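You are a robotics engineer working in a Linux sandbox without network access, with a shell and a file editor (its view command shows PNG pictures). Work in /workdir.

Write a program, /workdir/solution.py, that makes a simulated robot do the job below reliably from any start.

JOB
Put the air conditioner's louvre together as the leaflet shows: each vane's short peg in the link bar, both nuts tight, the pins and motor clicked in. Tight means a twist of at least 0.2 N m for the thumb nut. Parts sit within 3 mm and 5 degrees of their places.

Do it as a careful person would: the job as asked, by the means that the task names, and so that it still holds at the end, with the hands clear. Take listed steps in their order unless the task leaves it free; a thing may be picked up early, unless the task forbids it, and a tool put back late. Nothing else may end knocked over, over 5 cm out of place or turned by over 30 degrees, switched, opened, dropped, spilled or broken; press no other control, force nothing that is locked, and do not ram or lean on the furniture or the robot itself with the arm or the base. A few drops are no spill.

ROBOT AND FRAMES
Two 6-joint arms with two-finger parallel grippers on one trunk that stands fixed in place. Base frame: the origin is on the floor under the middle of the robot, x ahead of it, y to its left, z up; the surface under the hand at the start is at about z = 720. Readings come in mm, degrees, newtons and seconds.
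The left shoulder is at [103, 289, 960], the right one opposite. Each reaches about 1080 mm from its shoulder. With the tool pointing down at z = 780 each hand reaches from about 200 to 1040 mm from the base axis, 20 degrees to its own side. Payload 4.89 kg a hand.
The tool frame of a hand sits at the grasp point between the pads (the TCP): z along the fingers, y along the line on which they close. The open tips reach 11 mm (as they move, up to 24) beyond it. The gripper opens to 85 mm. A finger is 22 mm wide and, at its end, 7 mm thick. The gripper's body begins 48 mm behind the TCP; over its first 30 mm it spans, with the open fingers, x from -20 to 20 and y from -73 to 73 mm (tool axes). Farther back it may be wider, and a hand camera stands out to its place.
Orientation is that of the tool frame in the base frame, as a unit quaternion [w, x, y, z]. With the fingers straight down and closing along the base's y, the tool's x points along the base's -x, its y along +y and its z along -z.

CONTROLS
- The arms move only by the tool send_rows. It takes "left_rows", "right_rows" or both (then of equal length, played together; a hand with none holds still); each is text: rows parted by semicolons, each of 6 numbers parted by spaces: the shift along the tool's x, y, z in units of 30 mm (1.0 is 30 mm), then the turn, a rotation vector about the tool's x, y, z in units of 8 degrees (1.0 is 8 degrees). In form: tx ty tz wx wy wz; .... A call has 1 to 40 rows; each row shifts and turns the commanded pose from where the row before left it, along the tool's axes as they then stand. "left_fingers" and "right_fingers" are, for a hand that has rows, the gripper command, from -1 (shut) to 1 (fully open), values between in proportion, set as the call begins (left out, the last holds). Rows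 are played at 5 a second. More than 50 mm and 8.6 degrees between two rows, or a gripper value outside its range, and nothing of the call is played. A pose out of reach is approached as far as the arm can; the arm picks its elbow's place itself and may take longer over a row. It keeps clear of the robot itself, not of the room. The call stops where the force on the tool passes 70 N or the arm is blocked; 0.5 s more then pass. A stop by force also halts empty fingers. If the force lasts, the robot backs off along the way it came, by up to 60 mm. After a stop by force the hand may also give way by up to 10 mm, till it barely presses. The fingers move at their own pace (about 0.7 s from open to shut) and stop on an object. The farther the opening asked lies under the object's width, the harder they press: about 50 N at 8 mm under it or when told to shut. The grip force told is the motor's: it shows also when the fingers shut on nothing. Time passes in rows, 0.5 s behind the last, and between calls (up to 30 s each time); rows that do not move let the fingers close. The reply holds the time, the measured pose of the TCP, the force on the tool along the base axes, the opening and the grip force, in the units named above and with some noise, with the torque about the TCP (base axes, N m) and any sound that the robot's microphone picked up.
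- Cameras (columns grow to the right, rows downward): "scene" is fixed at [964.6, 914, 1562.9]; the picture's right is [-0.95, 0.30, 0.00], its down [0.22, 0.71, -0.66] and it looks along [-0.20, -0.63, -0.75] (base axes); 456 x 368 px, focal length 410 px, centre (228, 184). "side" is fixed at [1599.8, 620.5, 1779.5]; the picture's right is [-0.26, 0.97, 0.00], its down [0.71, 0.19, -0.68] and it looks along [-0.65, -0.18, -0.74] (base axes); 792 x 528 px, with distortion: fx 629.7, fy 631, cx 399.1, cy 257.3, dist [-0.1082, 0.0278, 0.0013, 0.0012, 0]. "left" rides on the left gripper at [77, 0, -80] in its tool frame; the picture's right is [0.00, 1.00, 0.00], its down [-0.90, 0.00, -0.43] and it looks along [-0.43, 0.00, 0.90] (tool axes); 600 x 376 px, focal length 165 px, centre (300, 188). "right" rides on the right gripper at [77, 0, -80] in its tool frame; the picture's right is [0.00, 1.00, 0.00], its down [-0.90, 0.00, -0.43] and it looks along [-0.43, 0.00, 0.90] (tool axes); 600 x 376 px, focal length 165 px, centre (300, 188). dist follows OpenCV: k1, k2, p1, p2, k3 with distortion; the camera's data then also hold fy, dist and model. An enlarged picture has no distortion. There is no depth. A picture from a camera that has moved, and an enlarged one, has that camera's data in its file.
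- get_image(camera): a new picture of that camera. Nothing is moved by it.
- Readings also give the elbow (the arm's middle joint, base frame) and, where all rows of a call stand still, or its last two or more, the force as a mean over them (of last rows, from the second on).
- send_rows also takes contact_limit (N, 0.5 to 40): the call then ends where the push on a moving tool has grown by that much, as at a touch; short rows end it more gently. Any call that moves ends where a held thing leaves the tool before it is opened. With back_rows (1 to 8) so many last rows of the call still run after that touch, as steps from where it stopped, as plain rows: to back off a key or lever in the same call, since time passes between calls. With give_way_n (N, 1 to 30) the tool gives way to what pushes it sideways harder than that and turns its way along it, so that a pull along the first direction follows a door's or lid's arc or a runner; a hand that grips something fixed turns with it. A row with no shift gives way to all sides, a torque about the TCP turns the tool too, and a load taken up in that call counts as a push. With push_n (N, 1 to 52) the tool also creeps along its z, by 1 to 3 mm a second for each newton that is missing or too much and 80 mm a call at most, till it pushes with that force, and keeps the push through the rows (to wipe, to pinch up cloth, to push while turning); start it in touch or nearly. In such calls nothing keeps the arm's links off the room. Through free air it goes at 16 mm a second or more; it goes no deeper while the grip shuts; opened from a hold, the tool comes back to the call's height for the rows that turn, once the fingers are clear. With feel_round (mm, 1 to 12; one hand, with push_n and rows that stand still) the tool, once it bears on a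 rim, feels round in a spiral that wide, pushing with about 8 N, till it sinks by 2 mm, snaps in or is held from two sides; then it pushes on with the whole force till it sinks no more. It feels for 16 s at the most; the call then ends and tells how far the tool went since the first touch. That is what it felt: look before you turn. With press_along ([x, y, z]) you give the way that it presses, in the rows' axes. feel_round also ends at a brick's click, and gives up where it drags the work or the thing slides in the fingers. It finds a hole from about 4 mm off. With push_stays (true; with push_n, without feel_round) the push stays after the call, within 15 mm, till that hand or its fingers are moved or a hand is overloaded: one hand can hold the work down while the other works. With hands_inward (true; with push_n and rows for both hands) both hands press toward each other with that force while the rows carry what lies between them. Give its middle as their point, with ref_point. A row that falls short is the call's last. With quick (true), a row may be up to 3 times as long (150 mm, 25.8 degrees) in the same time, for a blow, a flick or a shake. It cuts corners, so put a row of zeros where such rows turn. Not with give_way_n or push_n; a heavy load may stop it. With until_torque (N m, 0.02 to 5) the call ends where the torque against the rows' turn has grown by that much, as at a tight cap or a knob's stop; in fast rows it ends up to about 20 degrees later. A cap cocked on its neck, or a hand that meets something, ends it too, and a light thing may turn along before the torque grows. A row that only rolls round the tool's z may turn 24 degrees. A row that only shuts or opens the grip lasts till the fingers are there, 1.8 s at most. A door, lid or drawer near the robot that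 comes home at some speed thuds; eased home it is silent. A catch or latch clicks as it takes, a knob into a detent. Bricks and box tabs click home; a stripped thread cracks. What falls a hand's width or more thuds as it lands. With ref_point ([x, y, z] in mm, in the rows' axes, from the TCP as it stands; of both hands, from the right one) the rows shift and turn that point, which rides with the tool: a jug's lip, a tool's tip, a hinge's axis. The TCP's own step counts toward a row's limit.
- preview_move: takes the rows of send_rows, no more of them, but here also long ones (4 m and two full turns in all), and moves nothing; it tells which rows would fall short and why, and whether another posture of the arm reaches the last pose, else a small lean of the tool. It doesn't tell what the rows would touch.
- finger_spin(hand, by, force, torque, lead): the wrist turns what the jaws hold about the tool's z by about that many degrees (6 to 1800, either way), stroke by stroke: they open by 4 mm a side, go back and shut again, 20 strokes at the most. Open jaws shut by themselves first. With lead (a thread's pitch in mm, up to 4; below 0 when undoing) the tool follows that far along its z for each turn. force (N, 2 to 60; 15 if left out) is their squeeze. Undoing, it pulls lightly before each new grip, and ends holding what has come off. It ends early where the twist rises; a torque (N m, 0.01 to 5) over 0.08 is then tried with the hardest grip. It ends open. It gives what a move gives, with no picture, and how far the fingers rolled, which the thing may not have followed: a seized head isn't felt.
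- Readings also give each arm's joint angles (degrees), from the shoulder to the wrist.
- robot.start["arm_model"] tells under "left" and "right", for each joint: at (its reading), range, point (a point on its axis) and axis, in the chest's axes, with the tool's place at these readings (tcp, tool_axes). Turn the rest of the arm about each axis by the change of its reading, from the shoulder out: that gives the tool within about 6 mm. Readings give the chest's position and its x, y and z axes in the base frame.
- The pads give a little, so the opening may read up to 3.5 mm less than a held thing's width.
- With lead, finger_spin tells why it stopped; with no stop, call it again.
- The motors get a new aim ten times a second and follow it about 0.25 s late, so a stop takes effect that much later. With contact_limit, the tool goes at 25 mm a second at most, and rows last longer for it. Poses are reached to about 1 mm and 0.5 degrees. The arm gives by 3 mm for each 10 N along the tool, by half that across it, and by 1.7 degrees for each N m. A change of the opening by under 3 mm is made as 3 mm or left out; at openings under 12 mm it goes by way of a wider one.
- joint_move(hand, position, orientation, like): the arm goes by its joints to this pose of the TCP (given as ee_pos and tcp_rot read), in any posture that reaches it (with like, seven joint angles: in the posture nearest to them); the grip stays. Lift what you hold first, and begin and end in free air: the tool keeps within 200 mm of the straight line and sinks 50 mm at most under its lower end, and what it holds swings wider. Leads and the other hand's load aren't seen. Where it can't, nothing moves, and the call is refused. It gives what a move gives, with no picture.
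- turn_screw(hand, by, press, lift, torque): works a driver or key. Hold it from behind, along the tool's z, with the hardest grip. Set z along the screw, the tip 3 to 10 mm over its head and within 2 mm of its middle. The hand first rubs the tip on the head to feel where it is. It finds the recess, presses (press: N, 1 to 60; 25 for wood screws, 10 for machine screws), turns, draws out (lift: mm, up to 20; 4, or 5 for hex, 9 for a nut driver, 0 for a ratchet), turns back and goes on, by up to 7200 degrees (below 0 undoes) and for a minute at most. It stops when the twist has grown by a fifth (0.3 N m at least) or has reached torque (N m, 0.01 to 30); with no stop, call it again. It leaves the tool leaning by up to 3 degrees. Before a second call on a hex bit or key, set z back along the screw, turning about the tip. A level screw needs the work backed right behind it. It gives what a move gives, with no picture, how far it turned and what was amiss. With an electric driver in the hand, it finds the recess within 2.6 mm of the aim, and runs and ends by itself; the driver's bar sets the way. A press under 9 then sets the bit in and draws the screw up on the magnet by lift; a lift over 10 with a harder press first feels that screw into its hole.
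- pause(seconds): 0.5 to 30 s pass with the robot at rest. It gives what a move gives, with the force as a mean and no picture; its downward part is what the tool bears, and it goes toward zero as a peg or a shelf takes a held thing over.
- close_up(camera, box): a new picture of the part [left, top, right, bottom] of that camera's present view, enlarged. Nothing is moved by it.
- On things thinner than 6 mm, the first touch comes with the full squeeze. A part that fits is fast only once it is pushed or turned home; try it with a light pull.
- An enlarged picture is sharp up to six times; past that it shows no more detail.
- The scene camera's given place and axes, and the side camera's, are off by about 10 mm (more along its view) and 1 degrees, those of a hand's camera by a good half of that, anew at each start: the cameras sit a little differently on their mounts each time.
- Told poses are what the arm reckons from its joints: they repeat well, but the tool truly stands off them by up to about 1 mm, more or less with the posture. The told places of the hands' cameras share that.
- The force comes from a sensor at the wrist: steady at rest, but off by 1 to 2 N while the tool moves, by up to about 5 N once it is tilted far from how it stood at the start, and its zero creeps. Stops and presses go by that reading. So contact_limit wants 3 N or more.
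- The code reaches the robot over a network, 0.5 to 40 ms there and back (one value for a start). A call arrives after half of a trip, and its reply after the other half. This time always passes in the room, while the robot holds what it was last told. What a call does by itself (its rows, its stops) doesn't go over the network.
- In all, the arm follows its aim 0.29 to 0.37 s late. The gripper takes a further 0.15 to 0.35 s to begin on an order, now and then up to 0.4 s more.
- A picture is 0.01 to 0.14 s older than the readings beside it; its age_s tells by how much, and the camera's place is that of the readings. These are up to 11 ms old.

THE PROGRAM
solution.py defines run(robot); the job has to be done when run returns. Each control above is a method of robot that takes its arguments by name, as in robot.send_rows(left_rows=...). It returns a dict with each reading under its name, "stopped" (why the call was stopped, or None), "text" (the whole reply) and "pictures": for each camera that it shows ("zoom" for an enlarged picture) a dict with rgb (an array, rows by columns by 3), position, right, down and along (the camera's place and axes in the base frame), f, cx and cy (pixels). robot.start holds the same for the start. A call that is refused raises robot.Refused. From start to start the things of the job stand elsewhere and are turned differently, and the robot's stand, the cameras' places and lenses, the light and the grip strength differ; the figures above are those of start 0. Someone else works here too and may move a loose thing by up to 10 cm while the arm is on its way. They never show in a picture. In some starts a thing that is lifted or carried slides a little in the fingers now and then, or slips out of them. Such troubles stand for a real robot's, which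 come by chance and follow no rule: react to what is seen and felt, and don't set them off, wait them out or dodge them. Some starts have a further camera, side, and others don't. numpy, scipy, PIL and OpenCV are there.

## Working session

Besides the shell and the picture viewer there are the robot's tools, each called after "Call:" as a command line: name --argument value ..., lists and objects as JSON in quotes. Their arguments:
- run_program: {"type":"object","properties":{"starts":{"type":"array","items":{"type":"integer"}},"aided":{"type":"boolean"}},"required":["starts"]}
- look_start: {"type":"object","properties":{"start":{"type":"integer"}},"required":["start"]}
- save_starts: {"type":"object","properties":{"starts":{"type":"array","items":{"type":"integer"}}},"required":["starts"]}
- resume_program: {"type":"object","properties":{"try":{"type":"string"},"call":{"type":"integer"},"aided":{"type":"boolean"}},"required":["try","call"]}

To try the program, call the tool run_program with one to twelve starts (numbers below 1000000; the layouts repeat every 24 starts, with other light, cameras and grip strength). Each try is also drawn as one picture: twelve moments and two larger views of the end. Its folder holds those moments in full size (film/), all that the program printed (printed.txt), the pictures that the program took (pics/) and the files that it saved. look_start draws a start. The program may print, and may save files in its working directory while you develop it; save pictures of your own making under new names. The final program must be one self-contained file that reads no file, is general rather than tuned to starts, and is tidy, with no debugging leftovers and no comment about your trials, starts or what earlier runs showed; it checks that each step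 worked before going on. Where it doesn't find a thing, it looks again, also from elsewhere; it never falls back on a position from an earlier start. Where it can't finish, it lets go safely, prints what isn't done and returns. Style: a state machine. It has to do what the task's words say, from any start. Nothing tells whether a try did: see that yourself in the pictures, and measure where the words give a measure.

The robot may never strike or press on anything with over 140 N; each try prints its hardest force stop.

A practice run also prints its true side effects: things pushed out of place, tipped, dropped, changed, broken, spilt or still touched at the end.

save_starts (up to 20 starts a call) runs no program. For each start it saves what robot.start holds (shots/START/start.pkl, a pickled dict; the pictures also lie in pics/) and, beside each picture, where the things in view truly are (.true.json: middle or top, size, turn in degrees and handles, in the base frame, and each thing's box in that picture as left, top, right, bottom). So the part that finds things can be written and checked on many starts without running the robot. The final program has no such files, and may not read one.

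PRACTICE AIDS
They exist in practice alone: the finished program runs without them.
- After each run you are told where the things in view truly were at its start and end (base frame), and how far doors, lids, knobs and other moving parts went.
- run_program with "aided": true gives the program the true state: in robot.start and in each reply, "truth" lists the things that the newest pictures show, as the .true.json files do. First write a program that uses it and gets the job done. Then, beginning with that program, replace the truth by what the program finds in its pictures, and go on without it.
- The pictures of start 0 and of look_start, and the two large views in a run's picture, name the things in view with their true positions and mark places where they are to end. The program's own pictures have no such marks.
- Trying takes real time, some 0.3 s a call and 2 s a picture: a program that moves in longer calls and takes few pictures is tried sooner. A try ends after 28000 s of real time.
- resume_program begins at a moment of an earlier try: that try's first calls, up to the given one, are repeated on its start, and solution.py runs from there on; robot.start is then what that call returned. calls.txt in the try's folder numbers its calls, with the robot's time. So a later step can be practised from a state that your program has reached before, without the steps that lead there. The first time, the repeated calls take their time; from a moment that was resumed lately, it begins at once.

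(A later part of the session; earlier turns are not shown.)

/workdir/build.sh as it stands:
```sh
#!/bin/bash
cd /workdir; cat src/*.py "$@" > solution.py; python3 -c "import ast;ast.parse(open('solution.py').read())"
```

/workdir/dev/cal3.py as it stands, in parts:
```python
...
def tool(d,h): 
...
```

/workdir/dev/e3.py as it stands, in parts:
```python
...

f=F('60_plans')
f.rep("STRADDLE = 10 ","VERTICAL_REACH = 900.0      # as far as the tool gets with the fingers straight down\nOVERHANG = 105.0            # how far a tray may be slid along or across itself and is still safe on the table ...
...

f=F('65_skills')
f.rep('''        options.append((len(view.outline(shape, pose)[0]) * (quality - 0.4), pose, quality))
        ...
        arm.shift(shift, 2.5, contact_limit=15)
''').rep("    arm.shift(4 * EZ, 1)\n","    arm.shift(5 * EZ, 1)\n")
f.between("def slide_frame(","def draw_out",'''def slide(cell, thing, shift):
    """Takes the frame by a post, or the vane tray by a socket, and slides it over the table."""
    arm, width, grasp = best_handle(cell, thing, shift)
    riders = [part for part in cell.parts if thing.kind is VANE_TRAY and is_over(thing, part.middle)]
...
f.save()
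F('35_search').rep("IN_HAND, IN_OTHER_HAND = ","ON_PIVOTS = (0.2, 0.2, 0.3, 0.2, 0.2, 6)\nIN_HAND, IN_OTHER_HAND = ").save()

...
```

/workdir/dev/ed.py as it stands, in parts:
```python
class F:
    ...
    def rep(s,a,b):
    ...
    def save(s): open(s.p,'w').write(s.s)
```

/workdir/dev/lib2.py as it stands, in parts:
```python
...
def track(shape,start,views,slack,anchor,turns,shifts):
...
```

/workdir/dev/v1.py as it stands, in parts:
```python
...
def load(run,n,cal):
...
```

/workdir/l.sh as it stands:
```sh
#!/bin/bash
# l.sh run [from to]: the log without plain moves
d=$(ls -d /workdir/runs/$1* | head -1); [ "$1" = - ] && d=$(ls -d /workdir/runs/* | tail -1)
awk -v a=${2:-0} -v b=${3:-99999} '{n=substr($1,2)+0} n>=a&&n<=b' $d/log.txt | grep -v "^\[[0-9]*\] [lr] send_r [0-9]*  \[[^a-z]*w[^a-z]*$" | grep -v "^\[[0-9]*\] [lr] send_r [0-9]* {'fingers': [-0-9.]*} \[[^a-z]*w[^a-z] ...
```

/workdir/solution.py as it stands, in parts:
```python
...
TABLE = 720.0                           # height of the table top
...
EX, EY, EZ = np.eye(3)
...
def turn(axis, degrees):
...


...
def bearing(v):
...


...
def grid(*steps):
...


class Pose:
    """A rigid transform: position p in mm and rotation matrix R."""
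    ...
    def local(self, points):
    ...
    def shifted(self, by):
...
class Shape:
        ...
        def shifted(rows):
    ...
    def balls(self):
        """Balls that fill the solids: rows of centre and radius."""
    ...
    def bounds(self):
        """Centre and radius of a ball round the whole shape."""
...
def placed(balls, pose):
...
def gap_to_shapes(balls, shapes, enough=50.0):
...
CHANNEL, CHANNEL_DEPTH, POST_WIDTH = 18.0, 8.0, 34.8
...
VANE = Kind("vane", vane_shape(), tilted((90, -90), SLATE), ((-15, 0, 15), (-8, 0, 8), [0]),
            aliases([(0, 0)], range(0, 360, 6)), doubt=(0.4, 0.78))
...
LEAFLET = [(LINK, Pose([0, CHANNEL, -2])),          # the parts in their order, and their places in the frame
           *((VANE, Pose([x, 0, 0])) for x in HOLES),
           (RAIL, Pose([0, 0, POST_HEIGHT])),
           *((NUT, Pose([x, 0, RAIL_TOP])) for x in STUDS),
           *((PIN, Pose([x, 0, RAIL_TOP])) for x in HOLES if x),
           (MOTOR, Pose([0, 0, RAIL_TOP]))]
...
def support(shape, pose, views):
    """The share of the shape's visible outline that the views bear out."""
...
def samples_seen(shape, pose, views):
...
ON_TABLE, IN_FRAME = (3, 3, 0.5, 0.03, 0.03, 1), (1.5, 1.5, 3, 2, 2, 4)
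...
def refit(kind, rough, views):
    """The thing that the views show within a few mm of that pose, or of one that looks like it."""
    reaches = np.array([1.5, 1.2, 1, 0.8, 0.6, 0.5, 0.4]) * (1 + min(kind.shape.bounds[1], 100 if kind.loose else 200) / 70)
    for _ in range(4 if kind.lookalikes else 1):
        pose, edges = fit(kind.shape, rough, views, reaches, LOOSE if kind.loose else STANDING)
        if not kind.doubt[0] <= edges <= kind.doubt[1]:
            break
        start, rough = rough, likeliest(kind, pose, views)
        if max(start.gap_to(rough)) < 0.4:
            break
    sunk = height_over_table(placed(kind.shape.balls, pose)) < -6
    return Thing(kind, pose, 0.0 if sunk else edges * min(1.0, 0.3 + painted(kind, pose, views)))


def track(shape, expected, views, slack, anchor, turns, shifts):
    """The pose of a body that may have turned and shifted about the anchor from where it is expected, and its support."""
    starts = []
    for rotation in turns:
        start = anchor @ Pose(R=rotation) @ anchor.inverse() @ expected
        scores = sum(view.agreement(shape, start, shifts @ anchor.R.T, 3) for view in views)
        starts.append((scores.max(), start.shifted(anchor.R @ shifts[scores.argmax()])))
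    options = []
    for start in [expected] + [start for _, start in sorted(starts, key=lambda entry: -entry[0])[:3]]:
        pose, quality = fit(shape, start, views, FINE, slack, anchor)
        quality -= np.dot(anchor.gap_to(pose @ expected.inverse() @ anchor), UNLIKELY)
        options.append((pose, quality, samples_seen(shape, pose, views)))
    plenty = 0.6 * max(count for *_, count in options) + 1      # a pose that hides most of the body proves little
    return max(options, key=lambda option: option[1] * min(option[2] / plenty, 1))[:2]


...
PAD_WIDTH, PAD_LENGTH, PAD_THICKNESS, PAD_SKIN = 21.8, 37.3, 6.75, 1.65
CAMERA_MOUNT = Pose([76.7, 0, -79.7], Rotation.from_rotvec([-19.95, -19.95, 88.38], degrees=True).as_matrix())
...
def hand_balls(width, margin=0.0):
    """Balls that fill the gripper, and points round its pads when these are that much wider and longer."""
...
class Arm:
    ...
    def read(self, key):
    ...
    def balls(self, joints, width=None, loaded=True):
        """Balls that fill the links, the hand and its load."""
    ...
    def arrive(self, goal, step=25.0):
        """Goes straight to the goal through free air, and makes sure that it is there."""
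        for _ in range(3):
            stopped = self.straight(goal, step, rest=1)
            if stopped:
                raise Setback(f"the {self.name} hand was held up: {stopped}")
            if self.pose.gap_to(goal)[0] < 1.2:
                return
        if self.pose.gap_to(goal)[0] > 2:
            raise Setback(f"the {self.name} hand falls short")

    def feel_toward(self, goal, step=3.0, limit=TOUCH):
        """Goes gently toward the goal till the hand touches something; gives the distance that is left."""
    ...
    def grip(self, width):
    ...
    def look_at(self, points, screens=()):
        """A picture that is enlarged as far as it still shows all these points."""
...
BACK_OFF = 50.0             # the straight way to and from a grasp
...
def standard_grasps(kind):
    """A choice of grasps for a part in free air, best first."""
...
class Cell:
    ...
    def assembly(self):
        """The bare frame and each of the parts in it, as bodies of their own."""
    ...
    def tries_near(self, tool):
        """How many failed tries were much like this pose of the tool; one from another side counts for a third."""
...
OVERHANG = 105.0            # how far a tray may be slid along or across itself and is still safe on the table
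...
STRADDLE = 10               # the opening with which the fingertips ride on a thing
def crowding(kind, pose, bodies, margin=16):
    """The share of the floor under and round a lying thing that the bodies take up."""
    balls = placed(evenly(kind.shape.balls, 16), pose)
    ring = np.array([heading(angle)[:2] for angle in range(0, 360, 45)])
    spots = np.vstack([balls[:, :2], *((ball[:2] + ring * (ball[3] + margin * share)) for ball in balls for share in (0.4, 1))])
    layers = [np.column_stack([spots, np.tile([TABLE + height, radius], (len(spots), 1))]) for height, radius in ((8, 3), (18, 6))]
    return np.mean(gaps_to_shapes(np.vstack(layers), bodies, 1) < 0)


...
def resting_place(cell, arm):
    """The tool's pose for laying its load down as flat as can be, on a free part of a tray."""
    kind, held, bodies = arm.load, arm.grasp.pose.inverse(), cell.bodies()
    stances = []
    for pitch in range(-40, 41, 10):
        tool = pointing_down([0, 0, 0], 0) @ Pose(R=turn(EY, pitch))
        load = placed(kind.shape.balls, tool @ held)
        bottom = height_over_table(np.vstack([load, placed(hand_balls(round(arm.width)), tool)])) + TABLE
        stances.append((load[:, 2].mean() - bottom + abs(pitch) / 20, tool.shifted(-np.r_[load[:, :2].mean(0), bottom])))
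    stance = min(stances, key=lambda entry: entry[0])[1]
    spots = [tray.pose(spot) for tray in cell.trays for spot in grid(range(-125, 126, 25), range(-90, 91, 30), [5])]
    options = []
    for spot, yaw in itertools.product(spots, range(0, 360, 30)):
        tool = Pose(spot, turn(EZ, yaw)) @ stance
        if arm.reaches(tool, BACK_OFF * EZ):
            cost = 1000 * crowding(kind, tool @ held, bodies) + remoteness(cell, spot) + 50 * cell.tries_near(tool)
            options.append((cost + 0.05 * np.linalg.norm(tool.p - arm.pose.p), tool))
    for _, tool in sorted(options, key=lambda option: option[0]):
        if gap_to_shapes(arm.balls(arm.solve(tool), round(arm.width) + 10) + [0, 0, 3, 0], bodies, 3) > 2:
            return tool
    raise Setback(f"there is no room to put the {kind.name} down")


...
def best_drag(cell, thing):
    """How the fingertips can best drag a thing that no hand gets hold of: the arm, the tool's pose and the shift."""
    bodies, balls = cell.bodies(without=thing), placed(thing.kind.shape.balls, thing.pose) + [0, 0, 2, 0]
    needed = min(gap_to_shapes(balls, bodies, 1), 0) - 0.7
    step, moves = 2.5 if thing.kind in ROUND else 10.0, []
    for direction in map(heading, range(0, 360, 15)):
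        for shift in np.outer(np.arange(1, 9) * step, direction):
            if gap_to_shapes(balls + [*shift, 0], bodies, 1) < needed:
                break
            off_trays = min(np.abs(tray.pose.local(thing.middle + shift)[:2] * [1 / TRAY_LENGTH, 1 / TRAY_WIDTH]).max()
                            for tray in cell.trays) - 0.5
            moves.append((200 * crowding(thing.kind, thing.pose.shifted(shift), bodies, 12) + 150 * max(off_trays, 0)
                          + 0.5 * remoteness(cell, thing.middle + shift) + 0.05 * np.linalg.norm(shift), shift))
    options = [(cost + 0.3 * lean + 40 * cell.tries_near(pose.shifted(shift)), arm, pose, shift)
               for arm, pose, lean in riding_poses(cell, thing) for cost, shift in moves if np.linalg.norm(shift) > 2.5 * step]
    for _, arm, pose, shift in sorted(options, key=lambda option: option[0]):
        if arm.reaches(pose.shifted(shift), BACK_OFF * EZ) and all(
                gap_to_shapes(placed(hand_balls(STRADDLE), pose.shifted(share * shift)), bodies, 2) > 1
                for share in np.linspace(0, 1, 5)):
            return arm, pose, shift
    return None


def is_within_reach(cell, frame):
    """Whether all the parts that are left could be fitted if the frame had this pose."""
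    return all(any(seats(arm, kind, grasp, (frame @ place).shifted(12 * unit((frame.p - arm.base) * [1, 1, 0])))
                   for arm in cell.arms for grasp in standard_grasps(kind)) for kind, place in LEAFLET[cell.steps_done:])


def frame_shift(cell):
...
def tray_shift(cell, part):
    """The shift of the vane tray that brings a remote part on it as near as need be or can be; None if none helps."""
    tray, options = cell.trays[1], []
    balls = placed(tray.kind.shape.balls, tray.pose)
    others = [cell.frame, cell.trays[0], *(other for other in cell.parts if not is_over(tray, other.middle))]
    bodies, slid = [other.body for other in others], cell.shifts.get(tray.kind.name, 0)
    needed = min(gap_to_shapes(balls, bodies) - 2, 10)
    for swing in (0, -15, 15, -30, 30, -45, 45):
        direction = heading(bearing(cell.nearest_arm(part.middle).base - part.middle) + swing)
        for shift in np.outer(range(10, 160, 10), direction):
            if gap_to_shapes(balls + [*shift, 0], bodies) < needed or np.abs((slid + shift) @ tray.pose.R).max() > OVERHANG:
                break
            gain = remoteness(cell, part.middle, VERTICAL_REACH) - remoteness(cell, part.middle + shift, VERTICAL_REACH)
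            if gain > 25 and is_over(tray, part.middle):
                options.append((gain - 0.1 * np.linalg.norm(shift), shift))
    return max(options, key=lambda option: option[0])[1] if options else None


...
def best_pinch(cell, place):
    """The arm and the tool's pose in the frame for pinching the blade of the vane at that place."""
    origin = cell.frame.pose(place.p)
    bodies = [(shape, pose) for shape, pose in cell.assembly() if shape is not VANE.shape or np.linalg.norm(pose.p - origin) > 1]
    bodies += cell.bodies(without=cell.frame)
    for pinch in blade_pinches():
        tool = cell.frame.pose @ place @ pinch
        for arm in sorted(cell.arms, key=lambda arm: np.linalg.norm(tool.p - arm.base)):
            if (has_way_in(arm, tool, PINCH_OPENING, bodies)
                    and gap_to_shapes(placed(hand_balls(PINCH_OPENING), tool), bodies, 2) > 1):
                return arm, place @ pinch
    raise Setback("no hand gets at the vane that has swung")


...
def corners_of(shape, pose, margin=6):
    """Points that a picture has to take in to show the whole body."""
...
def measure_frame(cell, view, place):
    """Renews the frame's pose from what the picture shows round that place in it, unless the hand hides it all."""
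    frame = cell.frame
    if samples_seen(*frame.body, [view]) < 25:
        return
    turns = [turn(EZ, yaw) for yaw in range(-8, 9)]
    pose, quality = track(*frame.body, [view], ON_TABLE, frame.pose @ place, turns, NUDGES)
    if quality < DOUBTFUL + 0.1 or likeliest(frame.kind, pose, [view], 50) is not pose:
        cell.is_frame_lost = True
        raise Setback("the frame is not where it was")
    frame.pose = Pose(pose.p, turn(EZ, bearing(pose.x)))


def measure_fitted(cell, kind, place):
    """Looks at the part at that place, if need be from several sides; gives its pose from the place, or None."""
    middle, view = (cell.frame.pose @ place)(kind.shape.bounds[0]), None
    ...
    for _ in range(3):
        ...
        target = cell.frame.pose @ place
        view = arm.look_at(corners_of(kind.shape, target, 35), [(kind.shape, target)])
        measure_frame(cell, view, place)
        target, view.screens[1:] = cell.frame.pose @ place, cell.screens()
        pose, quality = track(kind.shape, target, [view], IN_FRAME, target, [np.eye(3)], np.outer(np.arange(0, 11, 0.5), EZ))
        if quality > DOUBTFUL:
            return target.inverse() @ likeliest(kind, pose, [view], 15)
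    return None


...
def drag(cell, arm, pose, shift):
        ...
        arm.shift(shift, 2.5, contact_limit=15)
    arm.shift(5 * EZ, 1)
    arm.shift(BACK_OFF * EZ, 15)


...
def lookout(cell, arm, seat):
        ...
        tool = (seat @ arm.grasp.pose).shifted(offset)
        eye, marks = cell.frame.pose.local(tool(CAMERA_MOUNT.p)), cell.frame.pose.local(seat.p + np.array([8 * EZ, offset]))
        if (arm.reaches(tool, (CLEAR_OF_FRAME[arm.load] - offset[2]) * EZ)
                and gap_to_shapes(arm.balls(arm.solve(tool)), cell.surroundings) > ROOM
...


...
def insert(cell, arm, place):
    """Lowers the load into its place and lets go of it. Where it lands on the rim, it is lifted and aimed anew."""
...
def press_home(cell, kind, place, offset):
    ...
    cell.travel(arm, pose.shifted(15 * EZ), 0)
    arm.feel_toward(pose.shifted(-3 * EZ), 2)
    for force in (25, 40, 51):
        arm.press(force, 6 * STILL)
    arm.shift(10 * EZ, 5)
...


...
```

```bash
cd /workdir; cat dev/pv.py | head -60; W=200 ./l.sh 029_start109 700 715 | grep "inspected"; sed -n 1,168p src/45_grasps.py
```

```text
# rebuild views and cells from a run's folder
exec(open('/workdir/dev/world.py').read())
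KINDS={k.name:k for k in (PARTS_TRAY,VANE_TRAY)+PARTS}
def rundir(r): return glob.glob('/workdir/runs/'+r+'*')[0]
def job_from(path,n=0):
    j=Job(Mock(n)); c=j.cell; d=pickle.load(open(path,'rb')); K={**KINDS,'frame':frame_after(d['steps'])}; T=lambda L:[Thing(K[a],Pose(p,R),s) for a,p,R,s in L]
    c.frame=(T(d['frame'])+[None])[0]; c.trays=T(d['trays']); c.parts=T(d['parts']); c.steps_done=d['steps']; c.surveys=d['surveys']; c.shifts=d['shift'] if isinstance(d['shift'],dict) else {'frame':d['shift']}; c.tried=[Pose(*p) for p in d['tried']]
    if c.trays: c.surroundings[1:]=[(BACKGROUND,c.far_side())]
    j.__dict__.update(d['job'])
    for a,(m,l,w) in zip(c.arms,d['arms']):
        a.mount=Pose(*m); a.asked=w; a.is_calibrated=True
        if l: a.load=KINDS[l[0]]; a.grasp=Grasp(GRIPS[a.load][l[1]],Pose(l[2],l[3]))
    return j
def pic(f,arm,w=50,screens=()):
    j=json.load(open(f[:-4]+'.json')); j['rgb']=cv2.imread(f)[:,:,::-1].copy()
    R=axes_from(np.array(j['along']),np.array(j['down']))@CAMERA_MOUNT.R.T; tool=Pose(np.array(j['position'])-R@CAMERA_MOUNT.p,R)
    return View(j,tool@arm.mount,tool,[(hand_shape(w),tool),*screens])
def show(T):
    for t in T: print('  ',t.kind.name,t.middle,'tilt %d'%angle_between(t.pose.z,EZ),'%.2f'%t.support)
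def zooms(r):
    """call number -> picture file"""
    calls=[int(l.split()[0]) for l in open(r+'/calls.txt') if 'close_up' in l]
    fs=sorted(glob.glob(r+'/pics/*_zoom.png'),key=lambda f:int(f.split('/')[-1].split('_')[0]))
    return dict(zip(calls[len(calls)-len(fs):],fs))
[704] inspected [412.94 112.25 726.84] pin 412,112,726/90 q93
[715] inspected [405.36 125.04 726.25] 


# ---------------------------------------------------------------- ways to hold a part

class Grip:
    """A stretch of a part that the pads can close on.

    It runs from low to high along the z axis of the pose at, and is gripped across that pose's y axis,
    or from any side if it is round. The cost tells how much less sure it is than the part's best grip."""

    def __init__(self, low, high, width, is_round=True, cost=0.0, at=Pose()):
        self.low, self.high, self.width, self.is_round, self.cost, self.at = low, high, width, is_round, cost, at


def end_to_end(low, high):
    """The grip on both ends of a round part that reaches from low to high along its z axis."""
    return Grip(-1, 1, high - low, False, 10, Pose([0, 0, (low + high) / 2], turn(EX, 90)))


ON_BLADE = Pose([0, sum(BLADE) / 2, 0])
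BLADE_WIDTH = BLADE[1] - BLADE[0]
LENGTHWISE = turn(EY, 90)

# The first grip of each part is the one by which it is fitted.
GRIPS = {
    VANE: [Grip(84, 111, BLADE_WIDTH, False, 4, ON_BLADE), Grip(111, 122, 14.9), Grip(-13.7, 0, 6.8, cost=4),
           Grip(12, 37, BLADE_WIDTH, False, 2, ON_BLADE), Grip(44, 69, BLADE_WIDTH, False, 3, ON_BLADE)],
    PIN: [Grip(0, 12, 14.0), Grip(-16.5, 0, 5.8), end_to_end(-SHANK, 12)],
    MOTOR: [Grip(0, 19, 28.0), Grip(-16.5, 0, 5.8, cost=2), end_to_end(-SHANK, 19)],
    NUT: [Grip(8, 20, 27.4), Grip(0, 8, 15.8), end_to_end(0, 20)],
    LINK: [Grip(4, 17.5, 41.6, False, 0, Pose(R=turn(EZ, 90))),
           *(Grip(x - 12, x + 12, 12.0, False, 8, Pose([0, 0, -3], LENGTHWISE)) for x in (-50, 50))],
    RAIL: [Grip(x - 12, x + 12, 34.0, False, abs(x) / 5, Pose([0, 0, 6], LENGTHWISE)) for x in (0, -40, 40)],
}
MARGINS = (6.5, 3.5, 2.0)   # how far from the part each open finger passes: with room, and in tight places
BACK_OFF = 50.0             # the straight way to and from a grasp
STEEPEST_LEAN = 55.0


class Grasp:
    """The tool's pose in the frame of a part that it holds by one of its grips."""

    def __init__(self, grip, pose, cost=0.0):
        self.grip, self.width, self.pose, self.cost = grip, grip.width, pose, cost

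    tips = property(lambda self: self.pose(fingertip(self.width) * EZ))

    def flipped(self):
        return Grasp(self.grip, self.pose @ Pose(R=turn(EZ, 180)), self.cost)

    def fits(self, kind, margin=0.6):
        """Whether the fingers keep clear of the part while each is still that far from the grip."""
        return gap_to_shapes(hand_balls(self.width + 2 * margin, 1.5), [(kind.shape, self.pose.inverse())], 1) > 0.1


@functools.lru_cache(None)
def pad_places(grip, slant):
    """Where the tool can stand when it is slant degrees off the grip's axis: its axes, and places and costs, best first."""
    axes = turn(EY, slant) @ np.diag([-1.0, 1, -1])
    middle, length = (grip.low + grip.high) / 2 * EZ, grip.high - grip.low
    line = np.outer(np.linspace(-0.5, 0.5, 21) * length, axes[2])
    deepest = length / 2 - 1.7 if slant % 180 == 0 else 14
    offsets = grid(np.arange(-13.5, 14, 1.5), [0], np.arange(deepest, -6, -1.0))        # of the middle of the tips
    on_pad = line - offsets[:, None]
    inside = np.minimum(PAD_WIDTH / 2 - np.abs(on_pad[..., 0]), -on_pad[..., 2])
    shares = np.clip((inside - 1) / 3, 0, 1).mean(1)
    costs = grip.cost + 14 * (1 - shares) + 0.1 * np.abs(offsets[:, 0]) + 0.15 * np.abs(offsets[:, 2] - 9)
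    order = [i for i in np.argsort(costs) if shares[i] > 0.25]
    return axes, middle + (offsets[order] - fingertip(grip.width) * EZ) @ axes.T, costs[order]


@functools.lru_cache(None)
def finger_ends(width):
    """A few points round the ends of the fingers, shut to that width and just open: a quick stand-in for them."""
    shut, open_ = (fingertip(opening) for opening in (width, width + 2 * MARGINS[-1]))
    along, side = np.linspace(-1, 1, 4) * PAD_WIDTH / 2, width / 2 + MARGINS[-1]
    points = np.vstack([grid(along, [width / 2], [shut], [0]), grid(along, [side + PAD_THICKNESS], [open_, open_ - 6], [0]),
                        grid([-6, 6], [side + 13], [open_ - 7, open_ - 13], [0])])
    return np.vstack([points, points * [1, -1, 1, 1]])


def grasps_on(kind, grip, slant, side, bodies=(), extra=0.0):
    """The grasps with that slant and from that side of the grip's axis (degrees round it), best first.

    The ends of the fingers keep clear of the bodies, whose poses are given in the part's frame."""
    at = grip.at @ Pose(R=turn(EZ, side))
    axes, places, costs = pad_places(grip, slant)
    axes, places = at.R @ axes, at(places)
    ends = placed(finger_ends(grip.width), Pose(R=axes)) + np.pad(places, ((0, 0), (0, 1)))[:, None]
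    clear = gaps_to_shapes(ends.reshape(-1, 4), bodies, 1).reshape(ends.shape[:2]).min(1, initial=1) > 0.5
    grasps = (Grasp(grip, Pose(place, axes), cost + extra) for place, cost in zip(places[clear], costs[clear]))
    return (grasp for grasp in grasps if grasp.fits(kind))


@functools.lru_cache(None)
def standard_grasps(kind):
    """A choice of grasps for a part in free air, best first."""
    grasps = []
    for grip, slant in itertools.product(GRIPS[kind], (0, 45, 90, 135, 180)):
        for side in range(0, 360 if slant % 180 else 180, 30 if grip.is_round else 180):
            grasp = next((grasp for grasp in grasps_on(kind, grip, slant, side) if grasp.fits(kind, MARGINS[0])), None)
            grasps += [grasp, grasp.flipped()] if grasp and grasp.cost < grip.cost + 10 else []
    return sorted(grasps, key=lambda grasp: grasp.cost)


def is_for_fitting(kind, grasp):
    """Whether the tool holds the part from straight above, by its first grip."""
    return grasp.grip is GRIPS[kind][0] and angle_between(grasp.pose.z, -EZ) < 12


def pick_grasps(thing, bodies):
    """For each way for the tool to come from above, the best few grasps between the bodies."""
    bodies = [(shape, thing.pose.inverse() @ pose) for shape, pose in bodies]
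    for grip in GRIPS[thing.kind]:
        up = (thing.pose @ grip.at).R[2]
        sides = (0, 180)
        if grip.is_round:
            sides = bearing(up) + (np.arange(0, 360, 15) if abs(up[2]) > 0.85 else np.array([0, -12, 12, -25, 25]))
        for slant, side in itertools.product(range(0, 181, 15), sides):
            axes = thing.pose.R @ grip.at.R @ turn(EZ, side) @ turn(EY, slant)
            lean, roll = angle_between(axes[:, 2], EZ), abs(angle_between(axes[:, 1], EZ) - 90)
            if lean < STEEPEST_LEAN and (slant % 180 or (side - sides[0]) % 360 < 179):
                grasps = grasps_on(thing.kind, grip, slant, side, bodies, 0.12 * lean + 0.2 * roll)
                grasps = list(itertools.islice(grasps, 12))
                yield from [grasps] if grasps else []


def tips_at(place, facing, lean, width):
    """The tool's pose with the tips at that place, the camera toward that bearing and the hand leaning toward it."""
    return pointing_down(place, facing) @ Pose(R=turn(EY, -lean)) @ Pose(-fingertip(width) * EZ)


def handles(kind):
    """The width of the frame's posts or the vane tray's sockets, and the poses of the tool for sliding it by them."""
    if kind is VANE_TRAY:
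        return SOCKET_WIDTH, [tips_at([*socket, 9], facing, lean, SOCKET_WIDTH) for socket in VANE_SOCKETS
                              for facing in range(0, 360, 30) for lean in (0, -15)]
    return POST_WIDTH, [pointing_down([x, 0, POST_HEIGHT + 4], facing) for x in STUDS for facing in (0, 180)]


def blade_pinches():
    """Poses of the tool, from a fitted vane's place, for pinching an edge of its blade; the surest first."""
    for side, depth, height, leans in ((1, 16.5, 92, (20, 35, 50, 10)), (1, 18.2, 100, [0]), (-1, 7, 70, (50, 65))):
        for lean in leans:
            place = [0, side * (depth + PAD_WIDTH / 2 * np.cos(np.radians(lean))), height]
            yield from (tips_at(place, side * facing, sign * lean, 0) for facing, sign in ((90, 1), (-90, -1)))


def hands_gap(giving, taking):
    """The least gap between two hands while one takes a part from the other."""
    gaps = []
    for moving, still in ((taking, giving), (giving, taking)):
        body = [(hand_shape(round(still.width)), still.pose)]
        width = round(moving.width)
        for opening, back in ((width, 0), *((width + 2 * MARGINS[0], back) for back in (0, 20, BACK_OFF))):
            gaps.append(gap_to_shapes(placed(hand_balls(opening), moving.pose.shifted(-back * moving.pose.z)), body, 10))
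            if gaps[-1] < 0:
                return gaps[-1]
    return min(gaps)


def next_grasps(kind, grasp, passes, lasts):
    """The grasps by which the other hand can take the part over, so that so many passes end in one of the lasts."""
    for least, most in ((4, np.inf), (1.5, 4)):
        for taking in standard_grasps(kind) if passes > 1 and lasts else lasts:
            if least < hands_gap(grasp, taking) <= most:
                if passes == 1 or any(next_grasps(kind, taking, passes - 1, lasts)):
                    yield taking
```

```bash
cd /workdir; for r in 029_start106 029_start109 028_start100; do echo $r; grep -h -B1 "snap" runs/$r*/log.txt | grep -v "^--" | sed "s/  */ /g; s/(left hand): //; s/the force on the tool passed its limit at//; s/send_r//" | cut -c1-110 | paste - - | awk '{print}' | sed 's/w0.0//g' | cut -c1-200; done; grep -h -i "hardest\|force stop" runs/029*/*.txt | head -5; ls runs/029_start106
```

```text
029_start106
[675] l  6 {'push_n': 25} [847.1 141.7 917.3]  F [-1.4 1.4 25.2] 	[676] l  6 {'push_n': 40} [846.6 141.4 913.7]  F [-6. 2.2 39.6] heard: snap
[716] l  10 {'contact_limit': 4.0} [820.9 163.7 918.8]  F [ 1.4 -0.2 5.1] 	[717] l  6 {'push_n': 25} [820.9 163.6 913.7]  F [-1.2 0.4 19. ] heard: snap
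[816] l  10 {'contact_limit': 4.0} [794.8 185.8 918.8]  F [ 2.6 -0.4 2.4] STOP row 10 the force on the too	[817] l  6 {'push_n': 25} [794.9 185.9 913.8]  F [-2.9 0.5 23.9] heard: snap
[863] l  6 {'push_n': 25} [744.2 230.7 917.7]  F [-2.3 0.2 23.6] 	[864] l  6 {'push_n': 40} [744.4 231. 913.7]  F [ 0.5 -0.9 5.2] STOP row 3  70 N (the readings are heard: 
[910] l  10 {'contact_limit': 4.0} [718.5 252.5 918.2]  F [ 1.9 -0.6 2.2] STOP row 10 the force on the too	[911] l  6 {'push_n': 25} [718.5 252.9 913.7]  F [-3.4 0. 24.1] heard: snap
[983] l  9 {'contact_limit': 4.0} [692.2 274.9 920.8]  F [ 2. -0.8 2.3] STOP row 9 the force on the tool c	[984] l  6 {'push_n': 25} [692. 275.2 913.9]  F [-2.5 -0.3 17.6] heard: snap
[1040] l  6 {'push_n': 25} [769.9 208.2 922. ]  F [-1.8 0. 24.7] 	[1041] l  6 {'push_n': 40} [769.6 208.5 921.1]  F [-5.7 0.8 39.8] heard: snap
029_start109
[504] l  10 {'contact_limit': 4.0} [790.7 108.8 917.9]  F [-1. 0.3 2.7] 	[505] l  6 {'push_n': 25} [790.9 108.7 913.6]  F [-5.8 2.2 25.2] heard: snap
[550] l  10 {'contact_limit': 4.0} [766.7 131.2 918.4]  F [ 0.4 -0.2 1.8] 	[551] l  6 {'push_n': 25} [766.5 131.6 913.6]  F [-4.3 1.4 23.7] heard: snap
[592] l  9 {'contact_limit': 4.0} [742.3 154.1 918.2]  F [0.1 0.1 0.4] STOP row 9 the force on the tool ch	[593] l  6 {'push_n': 25} [742.2 154.2 913.5]  F [-4.3 1.7 25.4] heard: snap
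[638] r  6 {'push_n': 25} [693.3 201.7 916.9]  F [-0.5 -0.5 24.2] 	[639] r  6 {'push_n': 40} [693.1 201.7 913. ]  F [-3.7 -4.4 40.3] heard: snap
[695] l  6 {'push_n': 25} [669. 225.5 917.3]  F [-4.1 3.2 25.2] 	[696] l  6 {'push_n': 40} [668.3 225.5 913.6]  F [-9.6 2.7 41.1] heard: snap
[891] r  6 {'push_n': 25} [644.1 249.8 917.1]  F [-1.9 -1.7 25. ] 	[892] r  6 {'push_n': 40} [644. 250. 913.5]  F [-0.7 -1. 1.5] STOP row 3 (right hand):  70 N (the readings
[933] r  6 {'push_n': 25} [718.4 177.9 921.5]  F [-1.1 -1.2 25.8] 	[934] r  6 {'push_n': 40} [717.7 177.7 920.4]  F [-3.2 -3.5 38.9] heard: snap
028_start100
[556] l  10 {'contact_limit': 4.0} [649.1 230.3 917.6]  F [0.4 1.5 2.5] 	[557] l  6 {'push_n': 25} [649.3 230.4 913.6]  F [-4.6 2.5 24.3] heard: snap
[611] l  6 {'push_n': 25} [684.1 223.9 917.1]  F [-4.8 2.2 24.8] 	[612] l  6 {'push_n': 40} [684.2 224.2 913.5]  F [-7.7 3.2 40.6] heard: snap
[669] l  6 {'push_n': 25} [717.8 218.4 917.2]  F [-4.4 3.6 23.1] 	[670] l  6 {'push_n': 40} [717.3 218.4 913.4]  F [-7.5 3.9 40.8] heard: snap
[717] l  6 {'push_n': 25} [784. 206.7 917.1]  F [-5.6 3. 23.9] 	[718] l  6 {'push_n': 40} [783.6 206.9 913.3]  F [-7.9 3.9 40.2] heard: snap
[787] l  10 {'contact_limit': 4.0} [818.1 201.1 920.5]  F [-0.9 1.7 3.9] 	[788] l  6 {'push_n': 25} [817.5 200.9 913.5]  F [-7.8 3.8 24.4] heard: snap
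[863] l  9 {'contact_limit': 4.0} [853.6 194.7 919.3]  F [0.6 2.2 1.6] STOP row 9 the force on the tool ch	[864] l  6 {'push_n': 25} [853.5 195. 913.6]  F [-1.8 3.4 18.6] heard: snap
[908] l  6 {'push_n': 25} [754.1 212.1 921.8]  F [-3.9 3.7 24.6] 	[909] l  6 {'push_n': 40} [753.6 212.2 920.7]  F [-6.9 4.6 40.2] heard: snap
calls.txt
film
film.png
fits
log.txt
pics
printed.txt
solution.py
states
survey_122.pkl
survey_24.pkl
survey_349.pkl
survey_770.pkl
```

```bash
cd /workdir; cat dev/ed.py; sed -n 12,22p src/25_models.py; sed -n 205,214p src/25_models.py; cat src/00_header.py
```

```text
class F:
    def __init__(s,p): s.p='/workdir/src/'+p+'.py'; s.s=open(s.p).read()
    def rep(s,a,b):
        assert a in s.s,a; s.s=s.s.replace(a,b); return s
    def between(s,a,b,new):
        i=s.s.index(a); j=s.s.index(b,i) if b else len(s.s); s.s=s.s[:i]+new+s.s[j:]; return s
    def save(s): open(s.p,'w').write(s.s)


def frame_shape():
    """Origin in the middle hole of the base; y points to the channel at the back."""
    frame = Shape(grain=12)
    base = np.array([[-150, -42, -BASE_HEIGHT], [150, 42, 0]])
    frame.block(*base, 10, bottom=False, solid=False)
    for end, axis, wall in ((1, 0, -116), (0, 0, 116), (1, 1, CHANNEL - 7), (0, 1, CHANNEL + 7), (1, 2, -CHANNEL_DEPTH)):
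        piece = base.copy()
        piece[end, axis] = wall
        frame.solid(*piece)


@functools.lru_cache(None)
def frame_after(steps):
    """The frame with the parts of so many steps in it. The link and the vanes have play, so their edges are left out."""
    shape = frame_shape()
    for kind, place in LEAFLET[:steps]:
        shape.include(kind.shape, place.p, outlined=kind not in (LINK, VANE))
    return Kind("frame", shape, [Way(np.eye(3), 360, WHITE, frame_shape())], YAWING,
                aliases(grid(HOLES, [0]), (0, 180)), False)
"""Puts the air conditioner's louvre together as its leaflet shows.

Every part is found and measured by fitting its edge model to pictures of the hand cameras.
A part that lies on its side is passed from hand to hand until the fitting hand holds it upright.
Lengths are in mm, angles in degrees and forces in N unless a name says otherwise.
"""

import functools
import itertools

import cv2
import numpy as np
from scipy.sparse.csgraph import dijkstra
from scipy.spatial.transform import Rotation

TABLE = 720.0                           # height of the table top
FAINT_EDGE, CLEAR_EDGE = 0.008, 0.04    # relative change of brightness over a pixel
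DIRECTIONS = 12                         # edge directions told apart in a coarse search
ROW_SHIFT, ROW_TURN = 45.0, 8.0         # the longest row that is sent
TOUCH = 4.0                             # the push that counts as a touch


class Setback(Exception):
    """A step did not work as planned, so the robot has to look again."""
```

```bash
cd /workdir; cat > /tmp/e.py <<'EOF'
import sys; sys.path.insert(0,'/workdir/dev')
from ed import F
f=F('65_skills')
f.rep('''    """Renews the frame's pose from what the picture shows round that place in it, unless the hand hides it all."""
    frame = cell.frame
    if samples_seen(*frame.body, [view]) < 25:
        return
''','''    """Renews the frame's pose from what the picture shows round that place in it; gives whether it shows enough."""
    frame = cell.frame
    if samples_seen(*frame.body, [view]) < 25:
        return False
''')
f.rep('''    frame.pose = Pose(pose.p, turn(EZ, bearing(pose.x)))

''','''    frame.pose = Pose(pose.p, turn(EZ, bearing(pose.x)))
    return True

''')
f.rep('''    for _ in range(3):
        if view or np.linalg.norm(arm.pose.p - middle) > 150:''','''    for margin in (35, 45, 60):
        if view or np.linalg.norm(arm.pose.p - middle) > 150:''')
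f.rep('''        view = arm.look_at(corners_of(kind.shape, target, 35), [(kind.shape, target)])
        measure_frame(cell, view, place)
''','''        view = arm.look_at(corners_of(kind.shape, target, margin), [(kind.shape, target)])
        if not measure_frame(cell, view, place):
            continue
''')
f.rep('''        pose, quality = track(kind.shape, target, [view], IN_FRAME, target, [np.eye(3)], np.outer(np.arange(0, 11, 0.5), EZ))
''','''        rises = np.outer(np.arange(0, 11, 0.5), EZ)
        pose, quality = track(kind.shape, target, [view], IN_FRAME, target, [np.eye(3)], rises)
''')
f.rep('''    arm.shift(5 * EZ, 1)
    arm.shift(BACK_OFF * EZ, 15)
''','''    arm.shift(4 * EZ, 1)
    arm.grip(STRADDLE + 7)      # in case that it has wedged itself between the fingers
    arm.shift(BACK_OFF * EZ, 15)
''')
f.rep('''    arm.feel_toward(pose.shifted(-3 * EZ), 2)
    for force in (25, 40, 51):''','''    arm.feel_toward(pose.shifted(-3 * EZ), 2)
    arm.feel_toward(pose.shifted(-18 * EZ), 1, 40)      # slowly, since the hand springs on as the part snaps in
    for force in (25, 40, 51):''')
f.rep('''        eye, marks = cell.frame.pose.local(tool(CAMERA_MOUNT.p)), cell.frame.pose.local(seat.p + np.array([8 * EZ, offset]))
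''','''        eye, marks = map(cell.frame.pose.local, (tool(CAMERA_MOUNT.p), seat.p + np.array([8 * EZ, offset])))
''')
f.save()
f=F('25_models')
f.rep('''    for end, axis, wall in ((1, 0, -116), (0, 0, 116), (1, 1, CHANNEL - 7), (0, 1, CHANNEL + 7), (1, 2, -CHANNEL_DEPTH)):
''','''    walls = (1, 0, -116), (0, 0, 116), (1, 1, CHANNEL - 7), (0, 1, CHANNEL + 7), (1, 2, -CHANNEL_DEPTH)
    for end, axis, wall in walls:
''')
f.rep('''    """The frame with the parts of so many steps in it. The link and the vanes have play, so their edges are left out."""''','''    """The frame with the parts of so many steps in it; link and vanes have play, so their edges are left out."""''')
f.save()
f=F('35_search')
f.rep('''    reaches = np.array([1.5, 1.2, 1, 0.8, 0.6, 0.5, 0.4]) * (1 + min(kind.shape.bounds[1], 100 if kind.loose else 200) / 70)
''','''    size = min(kind.shape.bounds[1], 100 if kind.loose else 200)
    reaches = np.array([1.5, 1.2, 1, 0.8, 0.6, 0.5, 0.4]) * (1 + size / 70)
''')
f.rep('''    """The pose of a body that may have turned and shifted about the anchor from where it is expected, and its support."""''','''    """The pose of a body that may have turned and shifted about the anchor from the expected one, and its support."""''')
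f.save()
f=F('45_grasps')
f.rep('''    """Where the tool can stand when it is slant degrees off the grip's axis: its axes, and places and costs, best first."""''','''    """Where the tool can stand slant degrees off the grip's axis: its axes, and places and costs, best first."""''')
f.rep('''    points = np.vstack([grid(along, [width / 2], [shut], [0]), grid(along, [side + PAD_THICKNESS], [open_, open_ - 6], [0]),
''','''    points = np.vstack([grid(along, [width / 2], [shut], [0]),
                        grid(along, [side + PAD_THICKNESS], [open_, open_ - 6], [0]),
''')
f.rep('''            gaps.append(gap_to_shapes(placed(hand_balls(opening), moving.pose.shifted(-back * moving.pose.z)), body, 10))
''','''            tool = moving.pose.shifted(-back * moving.pose.z)
            gaps.append(gap_to_shapes(placed(hand_balls(opening), tool), body, 10))
''')
f.save()
f=F('60_plans')
f.rep('''    spots = np.vstack([balls[:, :2], *((ball[:2] + ring * (ball[3] + margin * share)) for ball in balls for share in (0.4, 1))])
    layers = [np.column_stack([spots, np.tile([TABLE + height, radius], (len(spots), 1))]) for height, radius in ((8, 3), (18, 6))]
''','''    rings = [ball[:2] + ring * (ball[3] + margin * share) for ball in balls for share in (0.4, 1)]
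    spots = np.vstack([balls[:, :2], *rings])
    layers = [np.column_stack([spots, np.tile([TABLE + height, radius], (len(spots), 1))])
              for height, radius in ((8, 3), (18, 6))]
''')
f.rep('''        stances.append((load[:, 2].mean() - bottom + abs(pitch) / 20, tool.shifted(-np.r_[load[:, :2].mean(0), bottom])))
''','''        cost = load[:, 2].mean() - bottom + abs(pitch) / 20
        stances.append((cost, tool.shifted(-np.r_[load[:, :2].mean(0), bottom])))
''')
f.rep('''    options = [(cost + 0.3 * lean + 40 * cell.tries_near(pose.shifted(shift)), arm, pose, shift)
               for arm, pose, lean in riding_poses(cell, thing) for cost, shift in moves if np.linalg.norm(shift) > 2.5 * step]
''','''    moves = [(cost, shift) for cost, shift in moves if np.linalg.norm(shift) > 2.5 * step]
    options = [(cost + 0.3 * lean + 40 * cell.tries_near(pose.shifted(shift)), arm, pose, shift)
               for arm, pose, lean in riding_poses(cell, thing) for cost, shift in moves]
''')
f.rep('''                   for arm in cell.arms for grasp in standard_grasps(kind)) for kind, place in LEAFLET[cell.steps_done:])
''','''                   for arm in cell.arms for grasp in standard_grasps(kind))
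               for kind, place in LEAFLET[cell.steps_done:])
''')
f.rep('''            if gap_to_shapes(balls + [*shift, 0], bodies) < needed or np.abs((slid + shift) @ tray.pose.R).max() > OVERHANG:
''','''            overhang = np.abs((slid + shift) @ tray.pose.R).max()
            if overhang > OVERHANG or gap_to_shapes(balls + [*shift, 0], bodies) < needed:
''')
f.rep('''    bodies = [(shape, pose) for shape, pose in cell.assembly() if shape is not VANE.shape or np.linalg.norm(pose.p - origin) > 1]
''','''    bodies = [(shape, pose) for shape, pose in cell.assembly()
              if shape is not VANE.shape or np.linalg.norm(pose.p - origin) > 1]
''')
f.save()
EOF
python3 /tmp/e.py; awk 'length>120{print FILENAME": "FNR": "$0}' src/*.py; ./build.sh dev/lib2.py; python3 -c "exec(open('solution.py').read())" && echo ok; rm -f log.txt
```

```text
ok
```

Call:
run_program --starts '[111,112,113,115]'

```text
start 111: the program ran to its end; ended at 2166 s after 876 calls; force stops 0; side effects: none; picture: runs/030_start111/film.png
truly, at the start (base frame, mm): louvre frame middle [745.0, 212.0, 805.0], turned 142.0 degrees; link bar middle [536.0, 4.0, 748.0], turned -37.0 degrees; louvre vane middle [915.0, 336.0, 733.0], turned -139.0 degrees; louvre vane middle [931.0, 379.0, 737.0], turned 17.0 degrees; louvre vane middle [1059.0, 489.0, 733.0], turned 33.0 degrees; louvre vane middle [831.0, 468.0, 737.0], turned -36.0 degrees; louvre vane middle [926.0, 543.0, 733.0], turned -132.0 degrees; louvre vane middle [898.0, 278.0, 726.0], turned -147.0 degrees; louvre vane middle [819.0, 453.0, 733.0], turned 144.0 degrees; top rail middle [575.0, 56.0, 741.0], turned -37.0 degrees; thumb nut middle [460.0, -17.0, 734.0], turned 113.0 degrees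; thumb nut middle [423.0, -139.0, 730.0], turned -119.0 degrees; pivot pin middle [385.0, -76.0, 727.0], turned -45.0 degrees; pivot pin middle [491.0, -114.0, 731.0], turned 57.0 degrees; pivot pin middle [566.0, -60.0, 731.0], turned 46.0 degrees; pivot pin middle [331.0, -34.0, 727.0], turned -97.0 degrees
truly, at the end (base frame, mm): louvre frame middle [746.0, 212.0, 805.0], turned 142.0 degrees; link bar middle [736.0, 197.0, 748.0], turned 142.0 degrees; louvre vane middle [744.0, 208.0, 797.0], turned 142.0 degrees; louvre vane middle [717.0, 229.0, 797.0], turned 144.0 degrees; louvre vane middle [664.0, 271.0, 797.0], turned 143.0 degrees; louvre vane middle [824.0, 145.0, 797.0], turned 143.0 degrees; louvre vane middle [690.0, 250.0, 797.0], turned 143.0 degrees; louvre vane middle [771.0, 187.0, 797.0], turned 142.0 degrees; louvre vane middle [797.0, 166.0, 797.0], turned 142.0 degrees; top rail middle [747.0, 212.0, 873.0], turned -38.0 degrees; thumb nut middle [639.0, 297.0, 888.0], turned 65.0 degrees; thumb nut middle [854.0, 127.0, 888.0], turned 27.0 degrees; pivot pin middle [694.0, 254.0, 875.0], turned 164.0 degrees; pivot pin middle [801.0, 170.0, 874.0], turned 141.0 degrees; pivot pin middle [774.0, 191.0, 874.0], turned 131.0 degrees; pivot pin middle [667.0, 275.0, 874.0], turned 61.0 degrees
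[803] Setback: the motor does not keep its place in the right hand
[809] Setback: the motor does not keep its place in the right hand
[875] swings 0.1 0.0 0.7 -0.1 2.1 1.1 2.0
[876] The louvre is together.

start 112: the program ran to its end; ended at 2047 s after 781 calls; force stops 0; side effects: none; picture: runs/030_start112/film.png
truly, at the start (base frame, mm): louvre frame middle [734.0, 179.0, 805.0], turned 57.0 degrees; link bar middle [523.0, -21.0, 748.0], turned -45.0 degrees; louvre vane middle [868.0, 353.0, 732.0], turned -146.0 degrees; louvre vane middle [865.0, 503.0, 731.0], turned 130.0 degrees; louvre vane middle [1043.0, 401.0, 733.0], turned 46.0 degrees; louvre vane middle [961.0, 527.0, 732.0], turned 39.0 degrees; louvre vane middle [796.0, 397.0, 734.0], turned -132.0 degrees; louvre vane middle [866.0, 371.0, 742.0], turned -146.0 degrees; louvre vane middle [1072.0, 453.0, 734.0], turned 48.0 degrees; top rail middle [569.0, 25.0, 741.0], turned -45.0 degrees; thumb nut middle [305.0, 24.0, 730.0], turned 178.0 degrees; thumb nut middle [421.0, 4.0, 734.0], turned -87.0 degrees; pivot pin middle [460.0, -106.0, 731.0], turned -41.0 degrees; pivot pin middle [362.0, 42.0, 734.0], turned -72.0 degrees; pivot pin middle [478.0, -147.0, 731.0], turned -37.0 degrees; pivot pin middle [418.0, -54.0, 731.0], turned -158.0 degrees
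truly, at the end (base frame, mm): louvre frame middle [733.0, 179.0, 805.0], turned 57.0 degrees; link bar middle [719.0, 189.0, 748.0], turned 57.0 degrees; louvre vane middle [729.0, 181.0, 797.0], turned 58.0 degrees; louvre vane middle [711.0, 153.0, 797.0], turned 57.0 degrees; louvre vane middle [767.0, 238.0, 797.0], turned 58.0 degrees; louvre vane middle [748.0, 210.0, 797.0], turned 58.0 degrees; louvre vane middle [674.0, 96.0, 797.0], turned 59.0 degrees; louvre vane middle [693.0, 124.0, 797.0], turned 57.0 degrees; louvre vane middle [785.0, 267.0, 797.0], turned 57.0 degrees; top rail middle [734.0, 179.0, 873.0], turned 57.0 degrees; thumb nut middle [659.0, 64.0, 888.0], turned -87.0 degrees; thumb nut middle [808.0, 294.0, 888.0], turned -114.0 degrees; pivot pin middle [697.0, 122.0, 874.0], turned -135.0 degrees; pivot pin middle [678.0, 94.0, 875.0], turned -89.0 degrees; pivot pin middle [752.0, 208.0, 874.0], turned -138.0 degrees; pivot pin middle [771.0, 236.0, 874.0], turned -49.0 degrees
[780] swings 0.7 0.3 0.4 1.0 0.8 -0.0 -0.2
[781] The louvre is together.

start 113: the program ran to its end; ended at 1979 s after 770 calls; force stops 0; side effects: none; picture: runs/030_start113/film.png
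truly, at the start (base frame, mm): louvre frame middle [722.0, 177.0, 805.0], turned -51.0 degrees; link bar middle [504.0, -21.0, 748.0], turned -46.0 degrees; louvre vane middle [1075.0, 319.0, 733.0], turned -38.0 degrees; louvre vane middle [894.0, 497.0, 730.0], turned 176.0 degrees; louvre vane middle [1018.0, 539.0, 733.0], turned -128.0 degrees; louvre vane middle [1039.0, 476.0, 733.0], turned 52.0 degrees; louvre vane middle [860.0, 391.0, 736.0], turned -144.0 degrees; louvre vane middle [896.0, 334.0, 733.0], turned -126.0 degrees; louvre vane middle [793.0, 455.0, 734.0], turned 143.0 degrees; top rail middle [569.0, 25.0, 741.0], turned -45.0 degrees; thumb nut middle [332.0, 36.0, 732.0], turned -168.0 degrees; thumb nut middle [406.0, 110.0, 732.0], turned 65.0 degrees; pivot pin middle [381.0, -54.0, 731.0], turned 55.0 degrees; pivot pin middle [619.0, 37.0, 733.0], turned 24.0 degrees; pivot pin middle [648.0, 9.0, 733.0], turned 53.0 degrees; pivot pin middle [389.0, 54.0, 731.0], turned 131.0 degrees
truly, at the end (base frame, mm): louvre frame middle [721.0, 176.0, 805.0], turned -52.0 degrees; link bar middle [736.0, 188.0, 748.0], turned 128.0 degrees; louvre vane middle [788.0, 99.0, 797.0], turned -52.0 degrees; louvre vane middle [704.0, 206.0, 797.0], turned -49.0 degrees; louvre vane middle [767.0, 125.0, 797.0], turned -53.0 degrees; louvre vane middle [746.0, 152.0, 797.0], turned -53.0 degrees; louvre vane middle [682.0, 233.0, 797.0], turned -51.0 degrees; louvre vane middle [725.0, 179.0, 797.0], turned -51.0 degrees; louvre vane middle [661.0, 259.0, 797.0], turned -51.0 degrees; top rail middle [721.0, 176.0, 873.0], turned -52.0 degrees; thumb nut middle [806.0, 69.0, 888.0], turned -170.0 degrees; thumb nut middle [636.0, 284.0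, 888.0], turned 53.0 degrees; pivot pin middle [679.0, 229.0, 875.0], turned 115.0 degrees; pivot pin middle [763.0, 122.0, 874.0], turned -68.0 degrees; pivot pin middle [784.0, 96.0, 874.0], turned 141.0 degrees; pivot pin middle [700.0, 202.0, 874.0], turned 143.0 degrees
[769] swings 1.6 2.2 2.7 0.6 -1.8 -0.7 -0.3
[770] The louvre is together.

start 115: the program ran to its end; ended at 2352 s after 908 calls; force stops 0; side effects: none; picture: runs/030_start115/film.png
truly, at the start (base frame, mm): louvre frame middle [677.0, 229.0, 805.0], turned -49.0 degrees; link bar middle [536.0, 38.0, 748.0], turned 136.0 degrees; louvre vane middle [727.0, 510.0, 724.0], turned -45.0 degrees; louvre vane middle [951.0, 349.0, 733.0], turned 45.0 degrees; louvre vane middle [957.0, 642.0, 734.0], turned 45.0 degrees; louvre vane middle [1016.0, 528.0, 730.0], turned 17.0 degrees; louvre vane middle [1093.0, 513.0, 734.0], turned 45.0 degrees; louvre vane middle [850.0, 532.0, 730.0], turned 177.0 degrees; louvre vane middle [1065.0, 388.0, 733.0], turned -45.0 degrees; top rail middle [568.0, 77.0, 741.0], turned -45.0 degrees; thumb nut middle [377.0, 93.0, 734.0], turned -146.0 degrees; thumb nut middle [419.0, 52.0, 734.0], turned 116.0 degrees; pivot pin middle [451.0, -48.0, 731.0], turned 127.0 degrees; pivot pin middle [319.0, 25.0, 733.0], turned -130.0 degrees; pivot pin middle [423.0, -51.0, 731.0], turned 23.0 degrees; pivot pin middle [362.0, -2.0, 734.0], turned 6.0 degrees
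truly, at the end (base frame, mm): louvre frame middle [678.0, 229.0, 805.0], turned -49.0 degrees; link bar middle [692.0, 240.0, 748.0], turned -49.0 degrees; louvre vane middle [659.0, 258.0, 797.0], turned -50.0 degrees; louvre vane middle [614.0, 309.0, 797.0], turned -49.0 degrees; louvre vane middle [682.0, 232.0, 797.0], turned -48.0 degrees; louvre vane middle [749.0, 156.0, 797.0], turned -49.0 degrees; louvre vane middle [727.0, 181.0, 797.0], turned -49.0 degrees; louvre vane middle [637.0, 283.0, 797.0], turned -50.0 degrees; louvre vane middle [704.0, 207.0, 797.0], turned -50.0 degrees; top rail middle [678.0, 230.0, 873.0], turned -49.0 degrees; thumb nut middle [588.0, 332.0, 888.0], turned 142.0 degrees; thumb nut middle [769.0, 127.0, 888.0], turned 0.0 degrees; pivot pin middle [723.0, 179.0, 874.0], turned 119.0 degrees; pivot pin middle [611.0, 306.0, 874.0], turned 126.0 degrees; pivot pin middle [746.0, 153.0, 874.0], turned 139.0 degrees; pivot pin middle [701.0, 204.0, 874.0], turned 119.0 degrees
[171] Setback: the vane is not in the right hand as it should be
[892] swings 0.2 -0.2 -0.1 0.1 -1.4 -0.7 0.2
[907] swings 0.0 -0.6 -2.8 0.1 -1.4 -0.7 0.2
[908] The louvre is together.
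```

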